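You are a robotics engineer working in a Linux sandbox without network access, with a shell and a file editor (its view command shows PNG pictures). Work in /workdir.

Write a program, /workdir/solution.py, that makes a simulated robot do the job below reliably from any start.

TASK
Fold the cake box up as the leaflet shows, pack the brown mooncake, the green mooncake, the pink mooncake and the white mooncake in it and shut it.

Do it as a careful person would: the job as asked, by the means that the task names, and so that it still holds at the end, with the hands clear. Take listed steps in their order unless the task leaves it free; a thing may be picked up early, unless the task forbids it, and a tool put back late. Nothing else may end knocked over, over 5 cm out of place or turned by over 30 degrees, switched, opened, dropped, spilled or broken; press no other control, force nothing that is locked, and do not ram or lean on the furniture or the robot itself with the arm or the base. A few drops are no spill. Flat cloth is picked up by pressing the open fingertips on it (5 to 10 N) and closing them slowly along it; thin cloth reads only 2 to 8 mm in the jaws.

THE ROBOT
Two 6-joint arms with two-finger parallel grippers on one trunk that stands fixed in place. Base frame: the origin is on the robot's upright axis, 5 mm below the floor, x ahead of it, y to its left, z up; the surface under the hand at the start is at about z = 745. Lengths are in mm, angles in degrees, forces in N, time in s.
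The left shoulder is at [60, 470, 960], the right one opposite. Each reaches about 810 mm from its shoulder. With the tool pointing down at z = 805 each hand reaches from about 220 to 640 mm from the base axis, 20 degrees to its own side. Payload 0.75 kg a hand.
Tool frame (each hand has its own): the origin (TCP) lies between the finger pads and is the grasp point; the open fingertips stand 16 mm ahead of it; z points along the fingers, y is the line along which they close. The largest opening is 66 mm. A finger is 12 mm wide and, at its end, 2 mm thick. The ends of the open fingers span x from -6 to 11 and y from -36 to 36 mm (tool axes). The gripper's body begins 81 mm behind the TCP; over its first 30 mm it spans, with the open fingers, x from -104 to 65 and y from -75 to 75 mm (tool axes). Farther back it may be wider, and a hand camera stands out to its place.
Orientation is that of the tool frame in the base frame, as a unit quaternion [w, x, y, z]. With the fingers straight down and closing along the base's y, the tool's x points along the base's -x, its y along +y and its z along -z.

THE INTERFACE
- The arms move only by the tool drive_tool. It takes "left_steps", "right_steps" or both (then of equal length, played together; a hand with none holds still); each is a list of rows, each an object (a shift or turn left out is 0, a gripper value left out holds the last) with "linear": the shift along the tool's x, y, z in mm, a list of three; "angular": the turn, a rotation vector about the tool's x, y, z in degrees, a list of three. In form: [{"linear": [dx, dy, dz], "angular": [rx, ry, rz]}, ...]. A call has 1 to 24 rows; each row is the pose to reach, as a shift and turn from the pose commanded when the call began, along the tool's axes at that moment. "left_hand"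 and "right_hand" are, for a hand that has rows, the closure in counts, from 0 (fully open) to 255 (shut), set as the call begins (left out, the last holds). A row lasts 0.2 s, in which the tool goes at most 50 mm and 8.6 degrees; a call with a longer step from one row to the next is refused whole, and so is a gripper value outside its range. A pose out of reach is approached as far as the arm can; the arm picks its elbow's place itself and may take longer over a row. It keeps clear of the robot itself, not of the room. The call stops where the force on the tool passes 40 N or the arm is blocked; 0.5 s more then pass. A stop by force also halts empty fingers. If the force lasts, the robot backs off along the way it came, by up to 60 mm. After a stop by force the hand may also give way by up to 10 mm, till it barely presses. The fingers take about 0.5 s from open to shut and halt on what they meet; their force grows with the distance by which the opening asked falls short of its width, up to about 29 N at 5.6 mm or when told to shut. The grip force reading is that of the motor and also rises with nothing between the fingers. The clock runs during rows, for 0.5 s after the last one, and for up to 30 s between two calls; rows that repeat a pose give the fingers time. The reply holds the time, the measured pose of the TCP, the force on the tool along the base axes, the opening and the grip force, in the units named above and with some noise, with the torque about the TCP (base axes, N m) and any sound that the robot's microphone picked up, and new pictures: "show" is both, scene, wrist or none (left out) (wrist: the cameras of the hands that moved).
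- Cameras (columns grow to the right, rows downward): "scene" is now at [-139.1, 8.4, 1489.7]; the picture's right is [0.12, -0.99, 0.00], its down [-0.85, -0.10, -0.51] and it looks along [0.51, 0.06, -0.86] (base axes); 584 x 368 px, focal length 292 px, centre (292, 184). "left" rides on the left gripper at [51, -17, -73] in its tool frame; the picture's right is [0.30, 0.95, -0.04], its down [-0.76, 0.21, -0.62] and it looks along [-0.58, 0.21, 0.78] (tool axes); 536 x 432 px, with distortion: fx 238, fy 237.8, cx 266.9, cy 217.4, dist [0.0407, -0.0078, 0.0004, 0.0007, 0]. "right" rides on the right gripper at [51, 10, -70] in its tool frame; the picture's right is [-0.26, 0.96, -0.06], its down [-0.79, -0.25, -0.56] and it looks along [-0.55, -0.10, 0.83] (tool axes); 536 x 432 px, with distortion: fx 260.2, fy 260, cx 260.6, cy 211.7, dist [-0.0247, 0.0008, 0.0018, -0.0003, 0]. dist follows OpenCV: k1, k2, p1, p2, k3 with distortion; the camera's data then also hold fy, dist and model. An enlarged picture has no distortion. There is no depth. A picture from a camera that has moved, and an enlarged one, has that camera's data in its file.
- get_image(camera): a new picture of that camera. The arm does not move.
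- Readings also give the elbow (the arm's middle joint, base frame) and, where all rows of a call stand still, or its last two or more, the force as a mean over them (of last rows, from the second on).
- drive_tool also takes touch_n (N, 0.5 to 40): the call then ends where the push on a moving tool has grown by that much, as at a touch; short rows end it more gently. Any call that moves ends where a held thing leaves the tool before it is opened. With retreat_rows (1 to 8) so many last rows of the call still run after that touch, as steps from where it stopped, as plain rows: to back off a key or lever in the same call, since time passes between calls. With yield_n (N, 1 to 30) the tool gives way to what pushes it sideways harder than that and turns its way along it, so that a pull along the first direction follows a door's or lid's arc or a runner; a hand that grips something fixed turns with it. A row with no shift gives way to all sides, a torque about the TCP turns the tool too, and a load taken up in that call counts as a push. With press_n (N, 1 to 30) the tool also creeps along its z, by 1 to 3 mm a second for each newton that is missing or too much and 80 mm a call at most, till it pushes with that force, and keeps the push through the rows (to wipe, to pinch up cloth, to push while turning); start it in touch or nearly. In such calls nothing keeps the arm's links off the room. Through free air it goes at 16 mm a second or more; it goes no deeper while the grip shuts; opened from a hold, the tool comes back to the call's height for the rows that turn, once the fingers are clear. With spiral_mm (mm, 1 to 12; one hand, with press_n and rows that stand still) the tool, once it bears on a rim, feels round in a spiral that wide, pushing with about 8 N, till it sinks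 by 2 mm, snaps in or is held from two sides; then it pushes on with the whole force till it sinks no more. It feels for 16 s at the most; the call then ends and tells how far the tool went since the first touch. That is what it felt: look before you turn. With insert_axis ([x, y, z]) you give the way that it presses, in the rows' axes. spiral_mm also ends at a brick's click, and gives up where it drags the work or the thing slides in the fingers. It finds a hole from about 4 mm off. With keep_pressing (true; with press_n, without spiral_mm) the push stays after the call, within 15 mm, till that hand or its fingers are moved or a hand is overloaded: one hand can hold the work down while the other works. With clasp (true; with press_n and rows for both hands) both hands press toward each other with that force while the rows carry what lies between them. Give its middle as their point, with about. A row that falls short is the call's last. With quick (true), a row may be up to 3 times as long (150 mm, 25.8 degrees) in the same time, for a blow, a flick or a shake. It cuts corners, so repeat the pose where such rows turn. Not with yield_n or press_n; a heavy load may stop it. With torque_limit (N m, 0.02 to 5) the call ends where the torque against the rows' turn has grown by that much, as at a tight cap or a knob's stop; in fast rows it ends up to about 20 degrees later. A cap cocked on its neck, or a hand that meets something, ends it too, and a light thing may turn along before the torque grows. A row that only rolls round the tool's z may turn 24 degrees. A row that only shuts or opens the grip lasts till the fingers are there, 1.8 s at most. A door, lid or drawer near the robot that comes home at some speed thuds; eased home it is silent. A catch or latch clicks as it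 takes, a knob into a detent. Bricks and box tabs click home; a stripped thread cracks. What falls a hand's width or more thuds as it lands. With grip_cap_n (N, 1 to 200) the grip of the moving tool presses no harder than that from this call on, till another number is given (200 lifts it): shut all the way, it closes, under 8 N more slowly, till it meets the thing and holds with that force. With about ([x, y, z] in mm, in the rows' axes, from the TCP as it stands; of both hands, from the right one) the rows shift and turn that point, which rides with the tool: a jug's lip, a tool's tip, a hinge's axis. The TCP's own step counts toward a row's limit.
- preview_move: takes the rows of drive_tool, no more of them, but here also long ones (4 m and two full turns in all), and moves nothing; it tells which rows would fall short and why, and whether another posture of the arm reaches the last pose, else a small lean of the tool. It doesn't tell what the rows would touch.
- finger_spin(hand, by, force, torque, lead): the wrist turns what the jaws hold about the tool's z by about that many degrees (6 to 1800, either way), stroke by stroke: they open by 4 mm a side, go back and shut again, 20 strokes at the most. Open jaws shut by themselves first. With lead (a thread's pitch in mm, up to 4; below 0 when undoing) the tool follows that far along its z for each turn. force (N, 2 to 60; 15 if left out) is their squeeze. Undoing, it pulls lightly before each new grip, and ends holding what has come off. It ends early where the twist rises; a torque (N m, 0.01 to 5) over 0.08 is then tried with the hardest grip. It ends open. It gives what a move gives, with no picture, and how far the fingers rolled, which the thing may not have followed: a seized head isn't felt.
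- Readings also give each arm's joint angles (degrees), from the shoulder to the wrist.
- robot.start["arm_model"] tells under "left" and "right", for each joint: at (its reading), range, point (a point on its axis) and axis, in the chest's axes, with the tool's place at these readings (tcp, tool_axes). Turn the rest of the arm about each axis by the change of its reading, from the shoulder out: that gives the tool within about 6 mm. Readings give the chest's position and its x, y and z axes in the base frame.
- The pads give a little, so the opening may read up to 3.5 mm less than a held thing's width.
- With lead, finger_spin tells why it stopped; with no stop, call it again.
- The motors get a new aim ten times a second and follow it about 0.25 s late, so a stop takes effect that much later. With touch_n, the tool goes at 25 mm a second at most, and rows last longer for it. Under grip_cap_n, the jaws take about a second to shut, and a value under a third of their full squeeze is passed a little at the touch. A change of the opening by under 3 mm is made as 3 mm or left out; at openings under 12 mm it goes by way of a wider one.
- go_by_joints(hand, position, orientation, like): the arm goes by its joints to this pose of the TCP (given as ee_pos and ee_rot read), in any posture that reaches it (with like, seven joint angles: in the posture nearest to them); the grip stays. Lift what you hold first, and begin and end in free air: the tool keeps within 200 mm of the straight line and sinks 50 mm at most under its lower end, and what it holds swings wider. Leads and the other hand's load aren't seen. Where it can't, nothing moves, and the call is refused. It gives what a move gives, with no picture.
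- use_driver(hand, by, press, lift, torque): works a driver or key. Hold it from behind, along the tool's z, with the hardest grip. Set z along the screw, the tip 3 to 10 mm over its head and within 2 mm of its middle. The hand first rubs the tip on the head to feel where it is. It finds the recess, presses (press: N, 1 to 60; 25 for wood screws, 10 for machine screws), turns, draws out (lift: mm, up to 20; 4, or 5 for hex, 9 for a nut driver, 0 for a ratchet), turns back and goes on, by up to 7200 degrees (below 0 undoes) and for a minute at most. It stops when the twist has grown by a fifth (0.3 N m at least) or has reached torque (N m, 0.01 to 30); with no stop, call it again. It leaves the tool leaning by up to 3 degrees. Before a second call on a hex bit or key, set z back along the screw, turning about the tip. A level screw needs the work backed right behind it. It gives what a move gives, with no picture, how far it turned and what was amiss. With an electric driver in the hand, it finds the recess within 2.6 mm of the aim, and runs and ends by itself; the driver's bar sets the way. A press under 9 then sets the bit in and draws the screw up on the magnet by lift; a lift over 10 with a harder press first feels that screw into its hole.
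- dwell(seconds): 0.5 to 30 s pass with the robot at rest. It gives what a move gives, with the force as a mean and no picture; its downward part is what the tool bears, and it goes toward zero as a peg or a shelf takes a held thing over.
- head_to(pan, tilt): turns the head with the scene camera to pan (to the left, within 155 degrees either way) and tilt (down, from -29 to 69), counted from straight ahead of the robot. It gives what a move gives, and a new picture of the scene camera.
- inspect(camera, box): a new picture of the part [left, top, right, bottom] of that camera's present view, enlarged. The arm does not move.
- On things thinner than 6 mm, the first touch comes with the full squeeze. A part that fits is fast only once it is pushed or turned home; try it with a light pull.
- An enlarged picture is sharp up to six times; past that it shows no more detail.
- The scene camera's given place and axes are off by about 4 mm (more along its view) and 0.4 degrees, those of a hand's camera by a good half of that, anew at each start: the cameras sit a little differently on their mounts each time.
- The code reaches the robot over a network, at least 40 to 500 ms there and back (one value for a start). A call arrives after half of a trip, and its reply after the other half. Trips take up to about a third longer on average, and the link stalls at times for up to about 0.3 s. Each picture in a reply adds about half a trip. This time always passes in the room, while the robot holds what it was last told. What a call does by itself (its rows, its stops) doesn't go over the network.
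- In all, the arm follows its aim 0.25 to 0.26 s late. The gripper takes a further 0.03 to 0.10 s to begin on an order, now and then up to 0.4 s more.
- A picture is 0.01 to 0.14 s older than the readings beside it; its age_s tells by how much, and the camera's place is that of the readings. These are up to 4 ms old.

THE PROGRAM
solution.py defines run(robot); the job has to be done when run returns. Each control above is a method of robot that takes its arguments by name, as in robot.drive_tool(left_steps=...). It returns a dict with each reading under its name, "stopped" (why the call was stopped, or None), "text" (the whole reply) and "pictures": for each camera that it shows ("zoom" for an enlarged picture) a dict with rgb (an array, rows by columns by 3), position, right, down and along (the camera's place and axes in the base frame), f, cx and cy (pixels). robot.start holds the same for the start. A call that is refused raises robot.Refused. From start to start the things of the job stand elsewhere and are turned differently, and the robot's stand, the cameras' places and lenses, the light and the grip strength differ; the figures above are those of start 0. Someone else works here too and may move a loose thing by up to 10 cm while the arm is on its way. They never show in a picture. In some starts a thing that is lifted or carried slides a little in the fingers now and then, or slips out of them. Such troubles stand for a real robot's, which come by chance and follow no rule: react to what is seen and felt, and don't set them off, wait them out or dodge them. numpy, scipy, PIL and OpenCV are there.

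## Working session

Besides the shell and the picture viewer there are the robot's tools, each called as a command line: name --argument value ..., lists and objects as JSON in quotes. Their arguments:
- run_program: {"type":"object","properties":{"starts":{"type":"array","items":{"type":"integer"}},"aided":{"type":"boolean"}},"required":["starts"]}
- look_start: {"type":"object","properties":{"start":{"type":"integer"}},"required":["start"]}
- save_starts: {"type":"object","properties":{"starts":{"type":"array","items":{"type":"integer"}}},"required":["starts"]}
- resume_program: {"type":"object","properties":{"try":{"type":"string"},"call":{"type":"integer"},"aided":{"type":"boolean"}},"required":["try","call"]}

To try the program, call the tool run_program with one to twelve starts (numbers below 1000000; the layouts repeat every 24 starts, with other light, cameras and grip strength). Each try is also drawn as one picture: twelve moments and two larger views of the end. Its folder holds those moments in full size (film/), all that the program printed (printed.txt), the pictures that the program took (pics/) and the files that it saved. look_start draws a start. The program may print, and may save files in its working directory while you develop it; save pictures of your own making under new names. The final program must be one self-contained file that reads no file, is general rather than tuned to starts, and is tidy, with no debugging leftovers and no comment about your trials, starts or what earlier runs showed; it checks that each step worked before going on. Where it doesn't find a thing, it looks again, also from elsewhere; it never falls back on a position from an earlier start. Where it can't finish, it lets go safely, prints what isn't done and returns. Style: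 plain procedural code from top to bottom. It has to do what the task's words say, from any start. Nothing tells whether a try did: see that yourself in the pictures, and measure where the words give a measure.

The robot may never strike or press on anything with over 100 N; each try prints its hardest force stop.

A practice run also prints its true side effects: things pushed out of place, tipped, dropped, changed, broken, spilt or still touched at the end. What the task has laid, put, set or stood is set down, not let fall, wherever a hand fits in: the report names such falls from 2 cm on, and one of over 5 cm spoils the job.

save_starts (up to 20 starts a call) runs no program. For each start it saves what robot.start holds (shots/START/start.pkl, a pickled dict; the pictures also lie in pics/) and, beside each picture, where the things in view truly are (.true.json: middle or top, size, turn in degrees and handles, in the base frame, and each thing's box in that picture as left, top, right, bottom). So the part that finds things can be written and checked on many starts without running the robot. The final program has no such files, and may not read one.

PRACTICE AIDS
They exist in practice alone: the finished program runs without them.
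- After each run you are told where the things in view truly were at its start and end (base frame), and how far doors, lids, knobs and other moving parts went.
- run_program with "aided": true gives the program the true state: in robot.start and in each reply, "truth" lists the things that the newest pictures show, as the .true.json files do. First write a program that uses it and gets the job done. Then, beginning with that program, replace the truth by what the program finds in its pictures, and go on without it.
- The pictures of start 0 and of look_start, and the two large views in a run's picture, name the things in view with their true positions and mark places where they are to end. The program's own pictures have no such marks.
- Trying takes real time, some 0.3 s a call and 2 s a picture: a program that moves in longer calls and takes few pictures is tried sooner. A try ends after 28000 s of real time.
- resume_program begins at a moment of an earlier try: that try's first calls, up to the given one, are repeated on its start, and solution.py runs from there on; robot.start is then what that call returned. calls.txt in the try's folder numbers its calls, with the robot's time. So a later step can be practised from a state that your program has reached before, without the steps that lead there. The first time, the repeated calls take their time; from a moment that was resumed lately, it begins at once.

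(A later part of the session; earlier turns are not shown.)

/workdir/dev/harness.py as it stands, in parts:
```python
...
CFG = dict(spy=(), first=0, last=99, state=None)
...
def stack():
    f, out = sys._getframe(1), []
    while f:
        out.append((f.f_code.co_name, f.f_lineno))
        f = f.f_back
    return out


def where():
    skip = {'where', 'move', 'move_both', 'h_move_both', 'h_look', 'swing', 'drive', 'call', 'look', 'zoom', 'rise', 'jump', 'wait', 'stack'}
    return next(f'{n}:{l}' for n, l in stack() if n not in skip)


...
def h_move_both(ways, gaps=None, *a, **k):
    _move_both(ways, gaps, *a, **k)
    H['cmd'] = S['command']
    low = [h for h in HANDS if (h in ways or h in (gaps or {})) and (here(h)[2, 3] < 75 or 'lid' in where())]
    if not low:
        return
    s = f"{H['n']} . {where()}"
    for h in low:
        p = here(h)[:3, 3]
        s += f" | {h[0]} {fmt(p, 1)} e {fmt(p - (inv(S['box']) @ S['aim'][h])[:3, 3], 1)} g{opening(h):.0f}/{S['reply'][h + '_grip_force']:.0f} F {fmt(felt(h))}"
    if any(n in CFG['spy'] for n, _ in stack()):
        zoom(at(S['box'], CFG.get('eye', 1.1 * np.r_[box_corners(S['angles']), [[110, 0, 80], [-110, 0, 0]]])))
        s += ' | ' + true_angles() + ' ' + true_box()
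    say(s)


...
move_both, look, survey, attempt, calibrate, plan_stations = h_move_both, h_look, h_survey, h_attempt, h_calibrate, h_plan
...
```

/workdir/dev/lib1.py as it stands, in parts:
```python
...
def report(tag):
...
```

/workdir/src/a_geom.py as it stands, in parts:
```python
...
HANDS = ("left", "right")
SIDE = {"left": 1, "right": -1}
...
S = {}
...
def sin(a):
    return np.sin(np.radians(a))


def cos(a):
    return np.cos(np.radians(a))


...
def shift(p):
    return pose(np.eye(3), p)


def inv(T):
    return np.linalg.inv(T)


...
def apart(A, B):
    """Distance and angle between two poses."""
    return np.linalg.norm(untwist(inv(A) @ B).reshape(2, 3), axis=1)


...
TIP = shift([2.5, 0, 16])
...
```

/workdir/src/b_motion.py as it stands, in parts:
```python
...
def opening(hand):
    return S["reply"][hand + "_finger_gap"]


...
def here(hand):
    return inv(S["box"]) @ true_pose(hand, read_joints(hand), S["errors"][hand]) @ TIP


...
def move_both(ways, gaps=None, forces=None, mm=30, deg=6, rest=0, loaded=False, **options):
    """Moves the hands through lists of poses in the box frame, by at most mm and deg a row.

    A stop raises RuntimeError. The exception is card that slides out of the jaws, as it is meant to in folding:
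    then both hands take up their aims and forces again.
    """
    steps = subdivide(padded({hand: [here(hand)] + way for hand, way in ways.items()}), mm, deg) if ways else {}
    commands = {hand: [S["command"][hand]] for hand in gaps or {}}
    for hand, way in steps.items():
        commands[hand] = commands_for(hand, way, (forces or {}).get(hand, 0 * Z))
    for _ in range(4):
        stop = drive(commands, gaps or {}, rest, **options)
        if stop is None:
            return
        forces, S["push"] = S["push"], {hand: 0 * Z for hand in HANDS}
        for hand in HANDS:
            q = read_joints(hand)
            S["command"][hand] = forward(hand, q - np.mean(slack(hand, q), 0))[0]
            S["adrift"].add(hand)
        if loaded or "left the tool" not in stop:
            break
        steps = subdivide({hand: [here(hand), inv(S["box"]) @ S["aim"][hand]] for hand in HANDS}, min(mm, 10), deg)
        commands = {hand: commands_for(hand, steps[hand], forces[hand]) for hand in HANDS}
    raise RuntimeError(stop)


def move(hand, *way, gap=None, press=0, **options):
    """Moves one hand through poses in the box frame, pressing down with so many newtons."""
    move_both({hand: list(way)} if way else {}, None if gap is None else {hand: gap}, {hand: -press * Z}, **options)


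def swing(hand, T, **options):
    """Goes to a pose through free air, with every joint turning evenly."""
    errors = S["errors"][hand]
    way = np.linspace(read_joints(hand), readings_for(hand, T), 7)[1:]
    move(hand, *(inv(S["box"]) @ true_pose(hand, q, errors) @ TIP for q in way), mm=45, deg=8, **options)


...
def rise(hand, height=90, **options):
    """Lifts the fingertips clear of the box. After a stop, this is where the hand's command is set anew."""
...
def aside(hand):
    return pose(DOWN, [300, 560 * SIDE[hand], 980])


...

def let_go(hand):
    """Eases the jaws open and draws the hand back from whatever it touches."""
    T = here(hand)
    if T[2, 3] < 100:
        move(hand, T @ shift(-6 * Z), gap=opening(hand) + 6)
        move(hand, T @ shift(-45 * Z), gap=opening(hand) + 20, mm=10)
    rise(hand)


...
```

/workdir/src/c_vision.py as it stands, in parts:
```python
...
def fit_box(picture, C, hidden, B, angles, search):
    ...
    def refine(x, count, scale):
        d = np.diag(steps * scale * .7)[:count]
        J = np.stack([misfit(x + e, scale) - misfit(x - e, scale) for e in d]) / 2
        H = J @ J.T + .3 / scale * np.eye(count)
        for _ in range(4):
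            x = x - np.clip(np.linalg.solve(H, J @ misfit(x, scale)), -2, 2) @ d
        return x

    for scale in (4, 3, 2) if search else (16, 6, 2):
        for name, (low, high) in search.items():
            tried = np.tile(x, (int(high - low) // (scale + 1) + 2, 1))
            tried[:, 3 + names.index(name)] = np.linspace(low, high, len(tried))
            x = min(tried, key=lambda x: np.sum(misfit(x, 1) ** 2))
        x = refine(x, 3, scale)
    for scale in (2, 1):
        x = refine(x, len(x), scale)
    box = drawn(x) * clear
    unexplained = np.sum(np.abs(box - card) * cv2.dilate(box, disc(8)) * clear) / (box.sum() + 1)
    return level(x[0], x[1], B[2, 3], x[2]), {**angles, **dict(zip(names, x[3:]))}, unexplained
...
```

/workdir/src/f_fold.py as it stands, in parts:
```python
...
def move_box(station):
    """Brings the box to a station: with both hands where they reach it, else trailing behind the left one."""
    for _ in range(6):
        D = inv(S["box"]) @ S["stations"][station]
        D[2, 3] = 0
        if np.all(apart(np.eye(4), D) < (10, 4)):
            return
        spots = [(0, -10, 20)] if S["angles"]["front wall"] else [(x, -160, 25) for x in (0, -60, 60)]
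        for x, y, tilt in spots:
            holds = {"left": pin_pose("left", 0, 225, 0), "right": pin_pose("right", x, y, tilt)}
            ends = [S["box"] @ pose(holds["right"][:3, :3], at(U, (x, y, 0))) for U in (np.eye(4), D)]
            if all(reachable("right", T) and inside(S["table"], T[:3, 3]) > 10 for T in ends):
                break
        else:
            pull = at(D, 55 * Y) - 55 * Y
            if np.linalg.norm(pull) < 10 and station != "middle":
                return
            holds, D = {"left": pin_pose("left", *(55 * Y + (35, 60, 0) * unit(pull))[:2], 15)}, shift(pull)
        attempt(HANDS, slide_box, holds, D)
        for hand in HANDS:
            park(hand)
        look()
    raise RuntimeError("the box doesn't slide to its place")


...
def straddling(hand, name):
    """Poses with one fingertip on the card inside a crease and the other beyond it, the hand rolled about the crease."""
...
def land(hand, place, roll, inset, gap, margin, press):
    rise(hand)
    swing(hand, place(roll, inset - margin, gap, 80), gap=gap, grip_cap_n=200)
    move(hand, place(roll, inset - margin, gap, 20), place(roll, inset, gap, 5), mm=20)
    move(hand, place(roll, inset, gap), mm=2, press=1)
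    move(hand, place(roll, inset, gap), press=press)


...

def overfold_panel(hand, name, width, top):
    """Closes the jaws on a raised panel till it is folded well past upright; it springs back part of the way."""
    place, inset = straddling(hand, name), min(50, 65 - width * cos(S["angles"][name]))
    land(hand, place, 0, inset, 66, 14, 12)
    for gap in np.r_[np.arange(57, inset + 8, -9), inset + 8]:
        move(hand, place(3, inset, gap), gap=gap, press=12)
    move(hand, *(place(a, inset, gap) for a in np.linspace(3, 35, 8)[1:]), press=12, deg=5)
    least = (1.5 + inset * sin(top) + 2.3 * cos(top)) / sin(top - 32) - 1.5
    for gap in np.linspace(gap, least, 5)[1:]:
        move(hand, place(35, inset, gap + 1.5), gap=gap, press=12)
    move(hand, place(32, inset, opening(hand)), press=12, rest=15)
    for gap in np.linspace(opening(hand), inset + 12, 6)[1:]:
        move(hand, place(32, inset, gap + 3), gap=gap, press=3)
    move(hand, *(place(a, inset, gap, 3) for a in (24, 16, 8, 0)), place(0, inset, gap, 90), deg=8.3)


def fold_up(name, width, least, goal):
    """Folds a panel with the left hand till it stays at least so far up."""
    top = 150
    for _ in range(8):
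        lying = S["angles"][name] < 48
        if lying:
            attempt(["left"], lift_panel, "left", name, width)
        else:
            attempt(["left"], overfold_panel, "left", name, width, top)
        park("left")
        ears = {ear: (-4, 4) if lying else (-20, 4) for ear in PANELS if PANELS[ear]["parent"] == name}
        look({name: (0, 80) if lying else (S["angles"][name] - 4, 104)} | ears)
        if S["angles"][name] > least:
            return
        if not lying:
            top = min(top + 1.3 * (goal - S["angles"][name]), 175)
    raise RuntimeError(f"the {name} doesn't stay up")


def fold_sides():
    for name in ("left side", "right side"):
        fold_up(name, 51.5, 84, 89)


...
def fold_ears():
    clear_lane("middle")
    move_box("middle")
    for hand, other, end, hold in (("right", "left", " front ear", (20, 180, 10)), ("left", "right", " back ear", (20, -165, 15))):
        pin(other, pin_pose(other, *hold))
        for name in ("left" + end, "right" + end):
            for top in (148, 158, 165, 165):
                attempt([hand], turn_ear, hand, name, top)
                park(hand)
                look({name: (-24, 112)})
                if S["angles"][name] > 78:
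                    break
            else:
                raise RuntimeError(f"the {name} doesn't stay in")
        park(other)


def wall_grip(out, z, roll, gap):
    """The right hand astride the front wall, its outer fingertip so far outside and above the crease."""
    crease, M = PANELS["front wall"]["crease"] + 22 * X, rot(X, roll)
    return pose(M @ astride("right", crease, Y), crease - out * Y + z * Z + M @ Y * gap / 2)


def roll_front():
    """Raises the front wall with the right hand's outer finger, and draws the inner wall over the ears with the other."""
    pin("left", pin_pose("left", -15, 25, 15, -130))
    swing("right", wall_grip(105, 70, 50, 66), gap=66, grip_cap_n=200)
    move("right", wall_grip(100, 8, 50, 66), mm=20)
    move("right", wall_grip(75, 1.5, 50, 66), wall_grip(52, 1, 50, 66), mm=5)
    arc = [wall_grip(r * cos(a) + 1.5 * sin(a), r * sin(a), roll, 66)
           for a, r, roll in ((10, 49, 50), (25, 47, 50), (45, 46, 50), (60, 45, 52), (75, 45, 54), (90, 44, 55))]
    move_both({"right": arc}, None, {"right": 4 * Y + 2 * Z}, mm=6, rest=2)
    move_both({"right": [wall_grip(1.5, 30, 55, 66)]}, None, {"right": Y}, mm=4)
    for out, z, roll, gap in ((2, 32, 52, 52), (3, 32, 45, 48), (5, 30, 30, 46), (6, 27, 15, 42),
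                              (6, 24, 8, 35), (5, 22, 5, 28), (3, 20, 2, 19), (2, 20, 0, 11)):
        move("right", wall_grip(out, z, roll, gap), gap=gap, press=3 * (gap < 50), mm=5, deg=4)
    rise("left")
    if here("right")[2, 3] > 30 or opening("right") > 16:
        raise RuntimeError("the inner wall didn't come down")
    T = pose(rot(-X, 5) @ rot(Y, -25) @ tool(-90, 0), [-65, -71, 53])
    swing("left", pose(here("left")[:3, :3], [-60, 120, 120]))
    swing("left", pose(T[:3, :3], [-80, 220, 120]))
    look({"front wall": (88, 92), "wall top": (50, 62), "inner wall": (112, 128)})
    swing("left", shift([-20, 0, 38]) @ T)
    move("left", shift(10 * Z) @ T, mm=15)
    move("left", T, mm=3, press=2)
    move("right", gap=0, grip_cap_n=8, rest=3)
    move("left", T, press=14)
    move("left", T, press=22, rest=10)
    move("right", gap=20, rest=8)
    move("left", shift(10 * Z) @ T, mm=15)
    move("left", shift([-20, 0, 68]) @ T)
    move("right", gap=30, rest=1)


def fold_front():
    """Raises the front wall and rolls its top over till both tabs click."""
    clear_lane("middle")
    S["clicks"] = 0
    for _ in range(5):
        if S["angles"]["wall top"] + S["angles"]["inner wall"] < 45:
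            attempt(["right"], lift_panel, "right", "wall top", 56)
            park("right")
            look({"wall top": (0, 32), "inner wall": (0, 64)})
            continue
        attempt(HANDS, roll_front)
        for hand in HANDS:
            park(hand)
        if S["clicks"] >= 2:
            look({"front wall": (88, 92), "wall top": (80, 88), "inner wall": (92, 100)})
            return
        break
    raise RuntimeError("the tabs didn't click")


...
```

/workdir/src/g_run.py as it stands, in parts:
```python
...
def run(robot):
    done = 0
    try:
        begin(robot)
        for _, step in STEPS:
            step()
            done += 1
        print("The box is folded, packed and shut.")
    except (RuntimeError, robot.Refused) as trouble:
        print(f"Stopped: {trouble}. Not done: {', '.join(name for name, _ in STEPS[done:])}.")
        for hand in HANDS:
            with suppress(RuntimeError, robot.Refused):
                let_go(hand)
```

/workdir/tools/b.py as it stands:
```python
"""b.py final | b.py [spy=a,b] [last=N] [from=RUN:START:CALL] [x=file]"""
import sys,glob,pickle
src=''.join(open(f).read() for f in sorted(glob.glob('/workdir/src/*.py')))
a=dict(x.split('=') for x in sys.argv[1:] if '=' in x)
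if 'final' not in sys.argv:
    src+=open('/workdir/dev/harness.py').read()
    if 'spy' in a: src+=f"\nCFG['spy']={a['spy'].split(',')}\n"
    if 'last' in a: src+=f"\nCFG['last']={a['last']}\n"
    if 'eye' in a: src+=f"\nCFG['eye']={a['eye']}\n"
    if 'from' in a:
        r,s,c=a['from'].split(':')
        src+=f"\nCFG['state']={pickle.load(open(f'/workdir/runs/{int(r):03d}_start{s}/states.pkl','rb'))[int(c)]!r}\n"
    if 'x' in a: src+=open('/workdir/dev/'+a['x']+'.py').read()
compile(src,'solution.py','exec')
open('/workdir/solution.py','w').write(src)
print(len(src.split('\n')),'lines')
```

```bash
cd /workdir && awk '($1>=215 && $1<=234)|| ($1>=329 && $1<=368)' runs/054_start0/report.txt | cut -c1-100 | sed 's/overfold_panel/of/' | grep -v 'land:101[45]\|of:1055'
```

```text
218 . land:1016 | l -67.8,-1.1,0.6 e 1.7,-1.1,1.6 g66/0 F 1,-0,12
219 . of:1048 | l -66.2,-0.5,2.0 e -0.7,-0.5,1.4 g58/0 F 1,-1,8
220 . of:1049 | l -59.6,-0.9,17.3 e 0.6,-0.9,0.7 g56/0 F 1,-1,8
221 . of:1052 | l -56.9,-0.7,14.6 e -0.2,-0.7,0.4 g46/0 F 1,-1,10
222 . of:1052 | l -54.5,-0.8,12.2 e -1.8,-0.8,0.9 g36/0 F -1,-0,11
223 . of:1052 | l -53.3,-1.6,10.2 e -4.7,-1.6,1.8 g30/4 F -1,-1,12
224 . of:1052 | l -49.6,-2.9,7.8 e -5.1,-2.9,2.2 g20/8 F -0,-1,14
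225 . of:1053 | l -48.4,-3.0,7.3 e -3.3,-3.0,2.0 g20/6 F 0,-0,16
234 L fold_up:1070 t453 at 465,158,-2 m0.02 LS86 LF-10 LB-10 | box 2,-2,-1 y0 t0
332 . land:1016 | l 69.1,-1.3,1.2 e -0.4,-1.3,2.2 g66/0 F -0,-0,12
333 . of:1048 | l 65.9,-1.3,2.7 e 0.5,-1.3,2.1 g58/0 F -1,0,15
334 . of:1049 | l 59.8,-1.2,17.7 e -0.5,-1.2,1.1 g57/0 F -1,0,8
335 . of:1052 | l 57.6,-1.7,15.4 e 0.6,-1.7,1.2 g48/0 F 0,-0,17
336 . of:1052 | l 55.5,-1.2,13.0 e 2.5,-1.2,1.5 g38/0 F 1,-1,17
337 . of:1052 | l 53.9,-0.8,10.9 e 4.8,-0.8,2.1 g30/3 F 3,-1,16
338 . of:1052 | l 50.6,0.2,8.3 e 5.5,0.2,2.3 g21/4 F 3,-1,12
339 . of:1053 | l 47.7,0.9,8.1 e 2.2,0.9,2.6 g22/5 F 1,-1,15
348 L fold_up:1070 t655 at 415,166,-5 m0.02 LS90(85) RS83 LF-8 RF0 LB-15(-10) RB-0 | box 3,-2,-1 y-0
352 . land:1016 | l 67.7,-0.9,0.9 e -1.8,-0.9,1.9 g66/0 F -0,-0,11
353 . of:1048 | l 64.8,-0.9,2.4 e -0.7,-0.9,1.8 g58/0 F -1,0,13
354 . of:1049 | l 58.7,-1.2,18.0 e -1.5,-1.2,1.3 g57/0 F -2,1,11
355 . of:1052 | l 56.2,-1.1,15.1 e -0.0,-1.1,1.3 g46/0 F 1,-1,15
356 . of:1052 | l 54.0,-1.1,11.9 e 2.4,-1.1,1.3 g35/0 F 2,-1,14
357 . of:1052 | l 51.7,0.1,8.7 e 4.7,0.1,1.4 g24/0 F 6,-2,15
358 . of:1052 | l 48.4,1.1,5.6 e 6.1,1.1,1.5 g13/1 F 6,-2,10
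359 . of:1053 | l 45.6,1.7,5.4 e 3.6,1.7,2.0 g13/0 F 2,-1,18
368 L fold_up:1070 t689 at 389,174,-8 m0.05 LS98(85) RS90(82) LF-3 RF3(-1) LB-23(-10) RB-2 | box -4,
368 == step 2 t689 real 684
```

```bash
cd /workdir && python3 - <<'E'
import sys;sys.path.insert(0,'tools');from ed import *
sub('''    for scale in (4, 3, 2) if search else (16, 6, 2):''','''    for scale in (16, 6, 2):''')
sub('''// (scale + 1) + 2, 1))''','''// 4 + 2, 1))''')
fn('park','''
def park(*hands):
    """Takes the hands out of the scene camera's view, first away from each other."""
    for hand in hands:
        rise(hand, 120)
        if apart(here("left"), here("right"))[0] < 250:
            move(hand, shift(170 * SIDE[hand] * Y) @ here(hand))
        T = inv(S["box"]) @ aside(hand) @ TIP
        if apart(here(hand), T)[0] > 40:
            swing(hand, T)
''')
sub('''        for hand in HANDS:
            park(hand)
''','''        park(*HANDS)
''',None)
sub('''    for hand in HANDS:
        park(hand)
''','''    park(*HANDS)
''',None)
fn('let_go','''
def let_go(hand):
    """Eases the jaws open and draws the hand back from whatever it touches."""
    T = here(hand)
    for back, wider in ((6, 6), (45, 20)) if T[2, 3] < 100 else ():
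        with suppress(RuntimeError):
            move(hand, T @ shift(-back * Z), gap=opening(hand) + wider, mm=10)
''')
sub('''        spots = [(0, -10, 20)] if S["angles"]["front wall"] else [(x, -160, 25) for x in (0, -60, 60)]
        for x, y, tilt in spots:
''','''        spots = [(0, -10)] if S["angles"]["front wall"] else [(0, -160), (-60, -160), (60, -160)]
        for (x, y), tilt in product(spots, (0, 15, 28)):
''')
sub("(20, -165, 15)","(20, -165, 5)")
fn('overfold_panel','''
def overfold_panel(hand, name, width, top):
    """Closes the jaws on a raised panel till it is folded well past upright; it springs back part of the way."""
    place, inset = straddling(hand, name), min(50, 65 - width * cos(S["angles"][name]))
    land(hand, place, 0, inset, 66, 14, 12)
    for gap in np.r_[np.arange(57, inset + 8, -9), inset + 8]:
        move(hand, place(3, inset, gap), gap=gap, press=14)
    move(hand, *(place(a, inset, gap) for a in np.linspace(3, 35, 8)[1:]), press=18, deg=5)
    least = (1.5 + inset * sin(top) + 2.3 * cos(top)) / sin(top - 32) - 1.5
    for gap in np.linspace(gap, least, int(gap - least) // 6 + 2)[1:]:
        move(hand, place(35, inset, gap + 1.5), gap=gap, press=19)
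    move(hand, place(32, inset, opening(hand)), press=19, rest=10)
    for gap in np.linspace(opening(hand), inset + 12, 6):
        move(hand, place(32, inset, gap + 3), gap=gap, press=3)
    move(hand, *(place(a, inset, gap, 3) for a in (24, 16, 8, 0)), place(0, inset, gap, 90), deg=8.3)
''')
sub("else (-20, 4) for ear","else (-32, 4) for ear")
sub("fold_up(name, 51.5, 84, 89)","fold_up(name, 51.5, 82, 87)")
sub('S["angles"][name]), 175)','S["angles"][name]), 168)')
sub("(60, 45, 52), (75, 45, 54), (90, 44, 55)","(60, 44, 52), (75, 41, 54), (90, 37, 55)")
sub("4 * Y + 2 * Z","4 * Y + Z")
sub('''    move("left", T, mm=3, press=2)
    move("right", gap=0, grip_cap_n=8, rest=3)
    move("left", T, press=14)
    move("left", T, press=22, rest=10)
    move("right", gap=20, rest=8)
''','''    for press in (22, 25, 28):
        move("left", T, mm=3, press=3)
        move("right", wall_grip(2, 22, 0, 11), gap=11, mm=4)
        move("right", gap=0, grip_cap_n=7, rest=3)
        move("left", T, press=14)
        move("left", T, press=press, rest=3)
        move("right", shift(-6 * Z) @ here("right"), mm=2, press=12, rest=5)
        move("right", here("right"))
        move("right", gap=18, rest=5)
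        if S["clicks"]:
            break
''')
sub('''        if S["clicks"] >= 2:''','''        if S["clicks"]:''')
sub('''        break
    raise RuntimeError("the tabs''','''        look({"front wall": (0, 92), "wall top": (24, 60), "inner wall": (36, 100)})
    raise RuntimeError("the tabs''')
sub('''            with suppress(RuntimeError, robot.Refused):
                let_go(hand)
''','''            with suppress(RuntimeError, robot.Refused):
                let_go(hand)
                park(hand)
''')
sub("(here(h)[2, 3] < 75 or 'lid' in where())","(here(h)[2, 3] < 75 or any(n in CFG['spy'] for n, _ in stack()))")
E
python3 tools/b.py spy=roll_front,tuck_lid,bend_back_wall from=54:13:395
```

```text
1508 lines
```

resume_program --try "054_start13" --call 395 --aided true

```text
start 13: the program ran to its end; ended at 1329 s after 362 calls; force stops 0; side effects: none; picture: runs/055_start13/film.png
truly, at the start (base frame, mm): cake box middle [433.0, 76.0, 742.0], turned 20.0 degrees; brown mooncake middle [263.0, -230.0, 755.0], turned 6.0 degrees; cake box inside top [433.0, 77.0, 744.0], turned 20.0 degrees; green mooncake middle [437.0, -328.0, 755.0], turned -60.0 degrees; pink mooncake middle [557.0, -183.0, 755.0], turned 54.0 degrees; white mooncake middle [360.0, -149.0, 755.0], turned 117.0 degrees; cake box left side middle [328.0, 37.0, 742.0], turned to -0.0 degrees (shut 90.0, open 0.0); cake box left back ear middle [293.0, 133.0, 742.0], turned to 0.0 degrees (shut 90.0, open 0.0); cake box left front ear middle [363.0, -59.0, 742.0], turned to -0.0 degrees (shut 90.0, open 0.0); cake box back wall middle [398.0, 172.0, 742.0], turned to -0.0 degrees (shut 90.0, open 0.0); cake box left lid wing middle [269.0, 231.0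, 742.0], turned to 0.0 degrees (shut 90.0, open 0.0); cake box front wall middle [468.0, -21.0, 742.0], turned to -0.0 degrees (shut 90.0, open 0.0); cake box wall top middle [478.0, -48.0, 742.0], turned to -0.0 degrees (shut 90.0, open 0.0); cake box lid middle [365.0, 263.0, 742.0], turned to 0.0 degrees (shut 90.0, open 0.0); cake box inner wall middle [488.0, -74.0, 742.0], turned to -0.0 degrees (shut 90.0, open 0.0); cake box right side middle [539.0, 114.0, 742.0], turned to -0.0 degrees (shut 90.0, open 0.0)
truly, at the end (base frame, mm): cake box middle [400.0, -32.0, 742.0], turned -1.0 degrees; brown mooncake middle [596.0, -193.0, 755.0], turned -66.0 degrees; cake box inside top [400.0, -30.0, 744.0], turned -1.0 degrees; green mooncake middle [579.0, -369.0, 755.0], turned -110.0 degrees; pink mooncake middle [564.0, -272.0, 755.0], turned 45.0 degrees; white mooncake middle [644.0, -449.0, 755.0], turned 33.0 degrees; cake box lid flap middle [404.0, 172.0, 893.0], turned to 55.5 degrees (shut 90.0, open 0.0)
truly, parts that move: cake box left side turns from 90 (shut) to 0 (open) degrees: -0 at the start, -0 to 154.6 on the way, 89 at the end; cake box left back ear turns from 90 (shut) to 0 (open) degrees: 0 at the start, -57.9 to 148.2 on the way, 84.3 at the end; cake box left front ear turns from 90 (shut) to 0 (open) degrees: -0 at the start, -57.9 to 147.9 on the way, 89.6 at the end; cake box back wall turns from 90 (shut) to 0 (open) degrees: -0 at the start, -0.9 to 19.2 on the way, 19.2 at the end; cake box left lid wing turns from 90 (shut) to 0 (open) degrees: 0 at the start, 0 to 160.2 on the way, 92.9 at the end; cake box front wall turns from 90 (shut) to 0 (open) degrees: -0 at the start, -1.1 to 91.8 on the way, 89.5 at the end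; cake box wall top turns from 90 (shut) to 0 (open) degrees: -0 at the start, -0.1 to 84.1 on the way, 83.9 at the end; cake box lid turns from 90 (shut) to 0 (open) degrees: 0 at the start, 0 to 70.5 on the way, 33.7 at the end
FAILED 757 RuntimeError("the back wall doesn't stay up")
```

```bash
cd /workdir && cat > tools/r.sh <<'E'
# r.sh RUN START FROM TO [pattern]
cd /workdir; awk -v a=$3 -v b=$4 '$1>=a && $1<=b' runs/$(printf %03d $1)_start$2/report.txt | grep -E "${5:-.}" | sed -E "s/(${DROP:-LF|RF})-?[0-9]+(\([0-9-]+\))? //g; s/ [a-z_]+:([0-9]+)/ \1/" | cut -c1-${W:-175}
E
DROP='LB|RB|LF|RF|LS|RS' sh tools/r.sh 55 13 440 495 | sed -n '1,2p;10,40p'; DROP='LF|RF|FW|WT|IW' sh tools/r.sh 55 13 496 800 ' L |!!|==|brace|lid|back_wall' | head -52
```

```text
441 . 1131 | r 22.6,-155.1,32.0 e 0.6,0.2,0.2 g66/0 F -4,-4,-2 | WT23 IW41 box -2,-1,-1 y0 t0
443 . 1132 | r 28.7,-113.9,24.9 e 6.7,-6.5,0.1 g66/0 F -1,-4,1 | WT23 IW41 box -2,-1,-1 y0 t0
459 . 1139 | r 19.7,-62.9,25.0 e -2.3,4.7,3.3 g29/6 F 1,1,4 | FW89 WT41 IW102 box -2,0,-1 y0 t0
461 . 1139 | r 19.6,-66.3,22.5 e -2.4,3.8,3.6 g22/9 F -0,-0,4 | FW89 WT46 IW111 box -2,0,-1 y0 t0
463 . 1139 | r 19.8,-71.0,18.5 e -2.2,2.1,0.0 g12/3 F -0,0,2 | FW90 WT54 IW120 box -2,0,-1 y0 t0
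465 . 1140 | l -15.1,26.1,92.2 e 0.5,-1.1,2.2 g0/18 F -1,1,0 | FW90 WT54 IW120 box -2,0,-1 y0 t0
467 . 1144 | l -57.5,121.3,120.0 e 2.5,1.3,-0.0 g0/18 F 0,-0,-0 | FW90 WT54 IW120 box -2,0,-1 y0 t0
469 . 1145 | l -79.8,219.2,120.7 e 0.2,-0.8,0.7 g0/18 F 1,-1,-5 | FW90 WT54 IW120 box -2,0,-1 y0 t0
471 L 1146 t865 at 394,-7,-0 m0.06 FW91 WT61(54) IW121 | box -3,-0,-1 y-1 t0
472 . 1147 | l -86.3,-70.8,87.1 e -1.3,0.2,-3.9 g0/18 F 1,-1,-1 | FW90 WT54 IW120 box -3,-0,-1 y-1 t0
474 . 1148 | l -62.3,-69.3,62.1 e 2.7,1.7,-0.9 g0/18 F -0,0,-0 | FW90 WT54 IW120 box -3,-0,-1 y-1 t0
476 . 1150 | l -63.1,-69.5,55.3 e 1.9,1.5,2.3 g0/18 F -0,1,4 | FW90 WT54 IW120 BW-1 box -3,-0,-0 y-1 t1
478 . 1151 | r 18.8,-72.9,18.2 e -3.2,0.2,-2.3 g12/2 F -0,0,-1 | FW90 WT55 IW120 BW-1 box -2,-1,-0 y-1 t1
480 . 1152 | r 19.1,-73.3,18.3 e -2.9,-0.2,-2.2 g9/9 F -0,0,-1 | FW90 WT58 IW121 BW-1 box -2,-0,-0 y0 t1
482 . 1153 | l -62.3,-69.2,55.0 e 2.7,1.8,2.0 g0/18 F 0,0,16 | FW90 WT60 IW120 box -2,-1,-0 y0 t0
484 . 1154 | l -62.3,-68.9,54.5 e 2.7,2.1,1.5 g0/18 F 0,1,24 | FW90 WT64 IW116 box -2,-1,-0 y0 t0
486 !! 1155  heard: click, click
486 . 1155 | r 18.9,-73.7,8.4 e -0.4,-0.2,-3.6 g9/8 F 1,1,8 | FW90 WT83 IW97 box -2,-1,-1 y0 t0
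488 . 1156 | r 18.9,-73.7,8.3 e -0.0,0.0,-0.1 g9/8 F 0,0,-0 | FW90 WT84 IW97 box -2,-1,-1 y0 t0
490 . 1157 | r 20.0,-74.9,7.7 e 1.1,-1.2,-0.7 g18/0 F 0,0,0 | FW90 WT84 IW95 box -2,-1,-1 y0 t0
492 . 1160 | l -66.9,-72.3,64.3 e -1.9,-1.3,1.3 g0/18 F -1,1,0 | FW90 WT84 IW95 box -4,1,-1 y-1 t0
494 . 1161 | l -87.2,-74.7,120.0 e -2.2,-3.7,-1.0 g0/19 F -0,1,-1 | FW90 WT84 IW95 box -4,1,-1 y-1 t0
502 L 1178 t898 at 394,-6,-0 m0.02 LS88 RS91 LB84 RB85 | box -4,-0,-1 y-1 t0
502 == step 4 t898 real 828
529 L 1071 t949 at 397,-7,-1 m0.02 LS88 RS90 LB85 RB85 LW59 | box -3,0,-1 y-0 t0
552 L 1071 t984 at 398,-9,-1 m0.02 LS88 RS91 LB85 RB85 LW93 | box -3,0,-1 y0 t0
566 L 1071 t1010 at 401,-10,-1 m0.02 LS88 RS90 LB84 RB85 LW92 RW4 | box -3,-1,-1 y0 t0
586 !! 1032 stopped in row 17 (left hand): the held thing left the tool; the commanded pose is now the measured one
596 L 1071 t1064 at 402,-7,-0 m0.02 LS88 RS91 LB84 RB85 LW92 RW58 | box -4,-0,-1 y0 t0
619 L 1071 t1100 at 402,-6,0 m0.02 LS88 RS91 LB84 RB85 LW92 RW93 | box -4,-0,-1 y-0 t0
638 !! 1032 stopped in row 8 (left hand): the held thing left the tool; the commanded pose is now the measured one
648 L 1071 t1152 at 402,-9,0 m0.02 LS88 RS90 LB84 RB85 LW92 RW93 FL58 | box -3,-0,-1 y-0 t0
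658 . 956 | l -11.0,216.5,0.6 e 6.0,2.5,1.6 g0/18 F 2,3,10 | r -13.7,-22.0,0.8 e 3.8,-1.0,1.8 g0/0 F 2,0,8
659 . 957 | l -11.0,216.5,0.6 e 0.0,-0.0,0.0 g0/18 F 0,0,-0 | r -13.9,-22.0,0.8 e -0.2,0.0,-0.0 g0/0 F 0,0,0
667 L 983 t1183 at 388,-18,-1 m0.02 LS88 RS91 LB84 RB84 LW92 RW93 FL58 | box -4,-0,-1 y-0 t0
667 == step 5 t1183 real 1181
668 . 1196 | r 26.9,-102.5,98.4 e -3.1,0.5,-1.6 g11/0 F -1,-1,-1 | LS89 RS89 LB84 RB84 LW93 FL59 box -4,-0,-1 y-0 t0
670 . 1197 | r 29.7,-79.3,51.7 e -0.3,-0.3,-0.3 g11/0 F -3,-4,-2 | LS89 RS89 LB84 RB84 box -4,-0,-1 y-0 t0
672 . 1198 | r 30.9,-73.9,50.9 e 0.9,-0.9,-1.1 g11/0 F -3,-3,-2 | LS89 RS89 LB84 RB84 box -3,1,-1 y-0 t0
674 . 1199 | r 31.2,-73.4,46.2 e 1.2,-0.4,-0.8 g13/5 F 0,0,4 | LS89 RS89 LB84 RB84 box -3,2,-1 y-0 t0
676 . 1218 | l -0.4,310.6,60.0 e -0.4,1.4,0.5 g20/0 F -2,1,-2 | LS89 RS89 LB84 RB84 LW93 RW91 FL59 box -3,2,-1 y-0 t0
678 . 1219 | l 0.9,282.2,16.7 e 0.9,-0.4,-0.4 g20/0 F -1,0,0 | RS89 LW93 RW91 FL59 box -3,2,-1 y-0 t0
680 . 1220 | l 2.6,282.3,15.8 e 2.6,-0.4,-1.3 g2/14 F -1,0,-1 | RS89 LW93 RW91 FL60 box -3,2,-1 y-0 t0
683 . 1221 | l 19.5,119.9,174.8 e 19.5,-11.8,-17.1 g2/14 F -1,1,-31 | RS89 LID68 LW93 RW91 FL42 box 4,3,-1 y-4 t0
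685 . 1222 | l 1.2,243.6,118.1 e 1.2,-0.2,0.6 g2/14 F 0,0,1 | RS89 LID24 LW93 RW91 FL56 box -2,4,-0 y1 t1
687 . 1223 | l 0.6,243.4,118.1 e 0.6,-0.4,0.6 g24/0 F 0,-0,-0 | RS89 LID24 LW93 RW91 FL56 box -2,3,-0 y1 t1
689 . 1224 | l 2.1,242.3,166.3 e 2.1,-0.7,-1.2 g24/0 F 1,-0,-2 | LS89 RS89 LID24 LW93 RW91 FL56 box -2,3,-0 y1 t0
691 L 1244 t1212 at 389,-15,-0 m0.02 LS88 RS90 LB84 RB85 BW17 LID18(24) LW92 RW93 FL58(56) | box -3,0,-0 y0 t0
692 . 1235 | l -18.4,290.7,189.5 e 1.6,0.7,-0.5 g0/17 F -0,-0,-3 | LS89 RS89 RB84 LID24 RW91 FL56 box -3,0,-1 y0 t0
694 . 1236 | l -19.0,243.8,62.5 e 1.0,0.8,-0.6 g0/17 F -5,3,-0 | LS89 RS89 RB84 LID24 LW93 RW91 FL56 box -3,0,-1 y0 t0
697 . 1237 | l -13.7,64.9,128.5 e 6.3,6.5,1.3 g0/17 F -2,6,2 | RS89 LID70 LW93 RW91 FL56 box -1,-3,-1 y-1 t0
701 . 1247 | l -18.4,267.0,125.7 e 1.6,1.5,-0.5 g0/18 F 1,-1,-0 | LS89 RS89 LID35 LW93 RW91 FL56 box -1,-3,-1 y-1 t0
703 . 1204 | r 32.4,-138.9,84.9 e 0.9,-1.0,-1.2 g11/0 F 3,3,-1 | LS89 RS89 LID33 LW93 RW91 FL56 box -2,-9,-1 y-1 t0
708 L 1255 t1247 at 390,-24,1 m0.05 LS88 RS89 LB81(84) RB85 BW30(17) LID18 LW93 RW96 FL65(56) | box -3,0,-1 y-2 t0
709 . 1196 | r 25.2,-102.8,97.8 e -4.8,0.2,-2.2 g11/0 F -2,-2,-2 | LS89 RS89 LB84 RB84 BW17 LW93 FL56 box -3,0,-1 y-2 t0
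711 . 1197 | r 29.3,-79.7,51.4 e -0.7,-0.7,-0.6 g11/0 F -1,-1,-3 | LS89 RS89 LB84 RB84 BW17 box -3,0,-1 y-2 t0
713 . 1198 | r 29.3,-73.3,50.9 e -0.7,-0.3,-1.1 g11/0 F 0,0,-2 | LS89 RS89 LB84 RB84 BW17 box -2,2,-1 y-1 t0
715 . 1199 | r 29.7,-74.1,46.1 e -0.3,-1.1,-0.9 g13/6 F 1,1,4 | LS89 RS89 LB84 RB84 BW17 box -2,2,-1 y-1 t0
717 . 1235 | l -19.6,291.0,189.8 e 0.4,1.0,-0.2 g0/17 F -3,2,-5 | LS89 RS89 LB84 RB84 BW17 LID33 FL56 box -2,2,-1 y-1 t0
719 . 1236 | l -19.3,225.6,97.4 e 0.7,1.4,-1.5 g0/17 F -2,2,1 | LS89 RS89 RB84 LID33 LW93 RW91 FL56 box -2,2,-1 y-1 t0
722 . 1237 | l -10.6,65.8,127.8 e 9.4,7.4,0.6 g0/17 F -4,10,2 | RS89 LID70 LW93 RW91 FL56 box 3,-2,-1 y-2 t0
726 . 1247 | l -17.6,266.0,125.2 e 2.4,0.4,-1.1 g0/18 F 3,-2,-1 | LS89 RS89 LID36 LW93 RW91 FL56 box 4,-2,-1 y-2 t0
728 . 1204 | r 37.0,-140.1,86.0 e 2.3,-2.2,0.1 g11/0 F 2,1,-1 | LS89 RS89 LID34 LW93 RW91 FL56 box 3,-7,-1 y-2 t0
733 L 1255 t1288 at 394,-30,1 m0.06 LS89 RS88 LB82 RB86 BW34(19) LID18 LW98 RW98 FL62(56) | box -1,-1,-1 y-2 t0
734 . 1196 | r 25.6,-103.6,100.0 e -4.4,-0.6,0.0 g11/0 F -3,-3,-3 | LS89 RS89 LB84 RB84 BW19 FL56 box -1,-1,-1 y-2 t0
736 . 1197 | r 30.2,-79.4,51.7 e 0.2,-0.4,-0.3 g11/0 F -1,-1,-2 | LS89 RS89 LB84 RB84 BW19 box -1,-1,-1 y-2 t0
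738 . 1198 | r 29.5,-73.0,51.6 e -0.5,-0.0,-0.4 g11/0 F -0,-0,-2 | LS89 RS89 LB84 RB84 BW19 box -0,2,-1 y-1 t0
740 . 1199 | r 29.8,-73.7,46.2 e -0.2,-0.7,-0.8 g13/4 F 3,4,4 | LS89 RS89 LB84 RB84 BW19 box -0,3,-1 y-1 t0
742 . 1235 | l -18.8,291.7,186.9 e 1.2,1.7,-3.1 g0/17 F 1,-0,-1 | LS89 RS89 LB84 RB84 BW19 LID34 FL56 box -0,3,-1 y-1 t0
744 . 1236 | l -20.4,216.2,107.7 e -0.4,-0.3,-1.6 g0/18 F -2,2,-0 | LS89 RS89 RB84 LID34 LW93 RW91 FL56 box -0,3,-1 y-1 t0
746 . 1237 | l -10.8,66.0,129.2 e 9.2,7.6,2.0 g0/17 F -2,7,3 | RS89 LID70 LW93 RW91 FL56 box 5,0,-0 y-2 t1
750 . 1247 | l -17.6,266.7,126.0 e 2.4,1.2,-0.3 g0/17 F 2,-2,-1 | LS89 RS89 LID36 LW93 FL56 box 6,-1,-1 y-2 t0
752 . 1204 | r 35.7,-138.6,86.2 e 1.6,-1.2,-0.2 g11/0 F 2,1,-1 | LS89 RS89 LID34 LW93 RW91 FL56 box 5,-2,-1 y-2 t0
757 L 1255 t1329 at 401,-34,1 m0.06 LS89 RS89 LB78(84) RB84 BW34(19) LID18 LW103 RW97 FL60(56) | box -1,2,-1 y-2 t0
```

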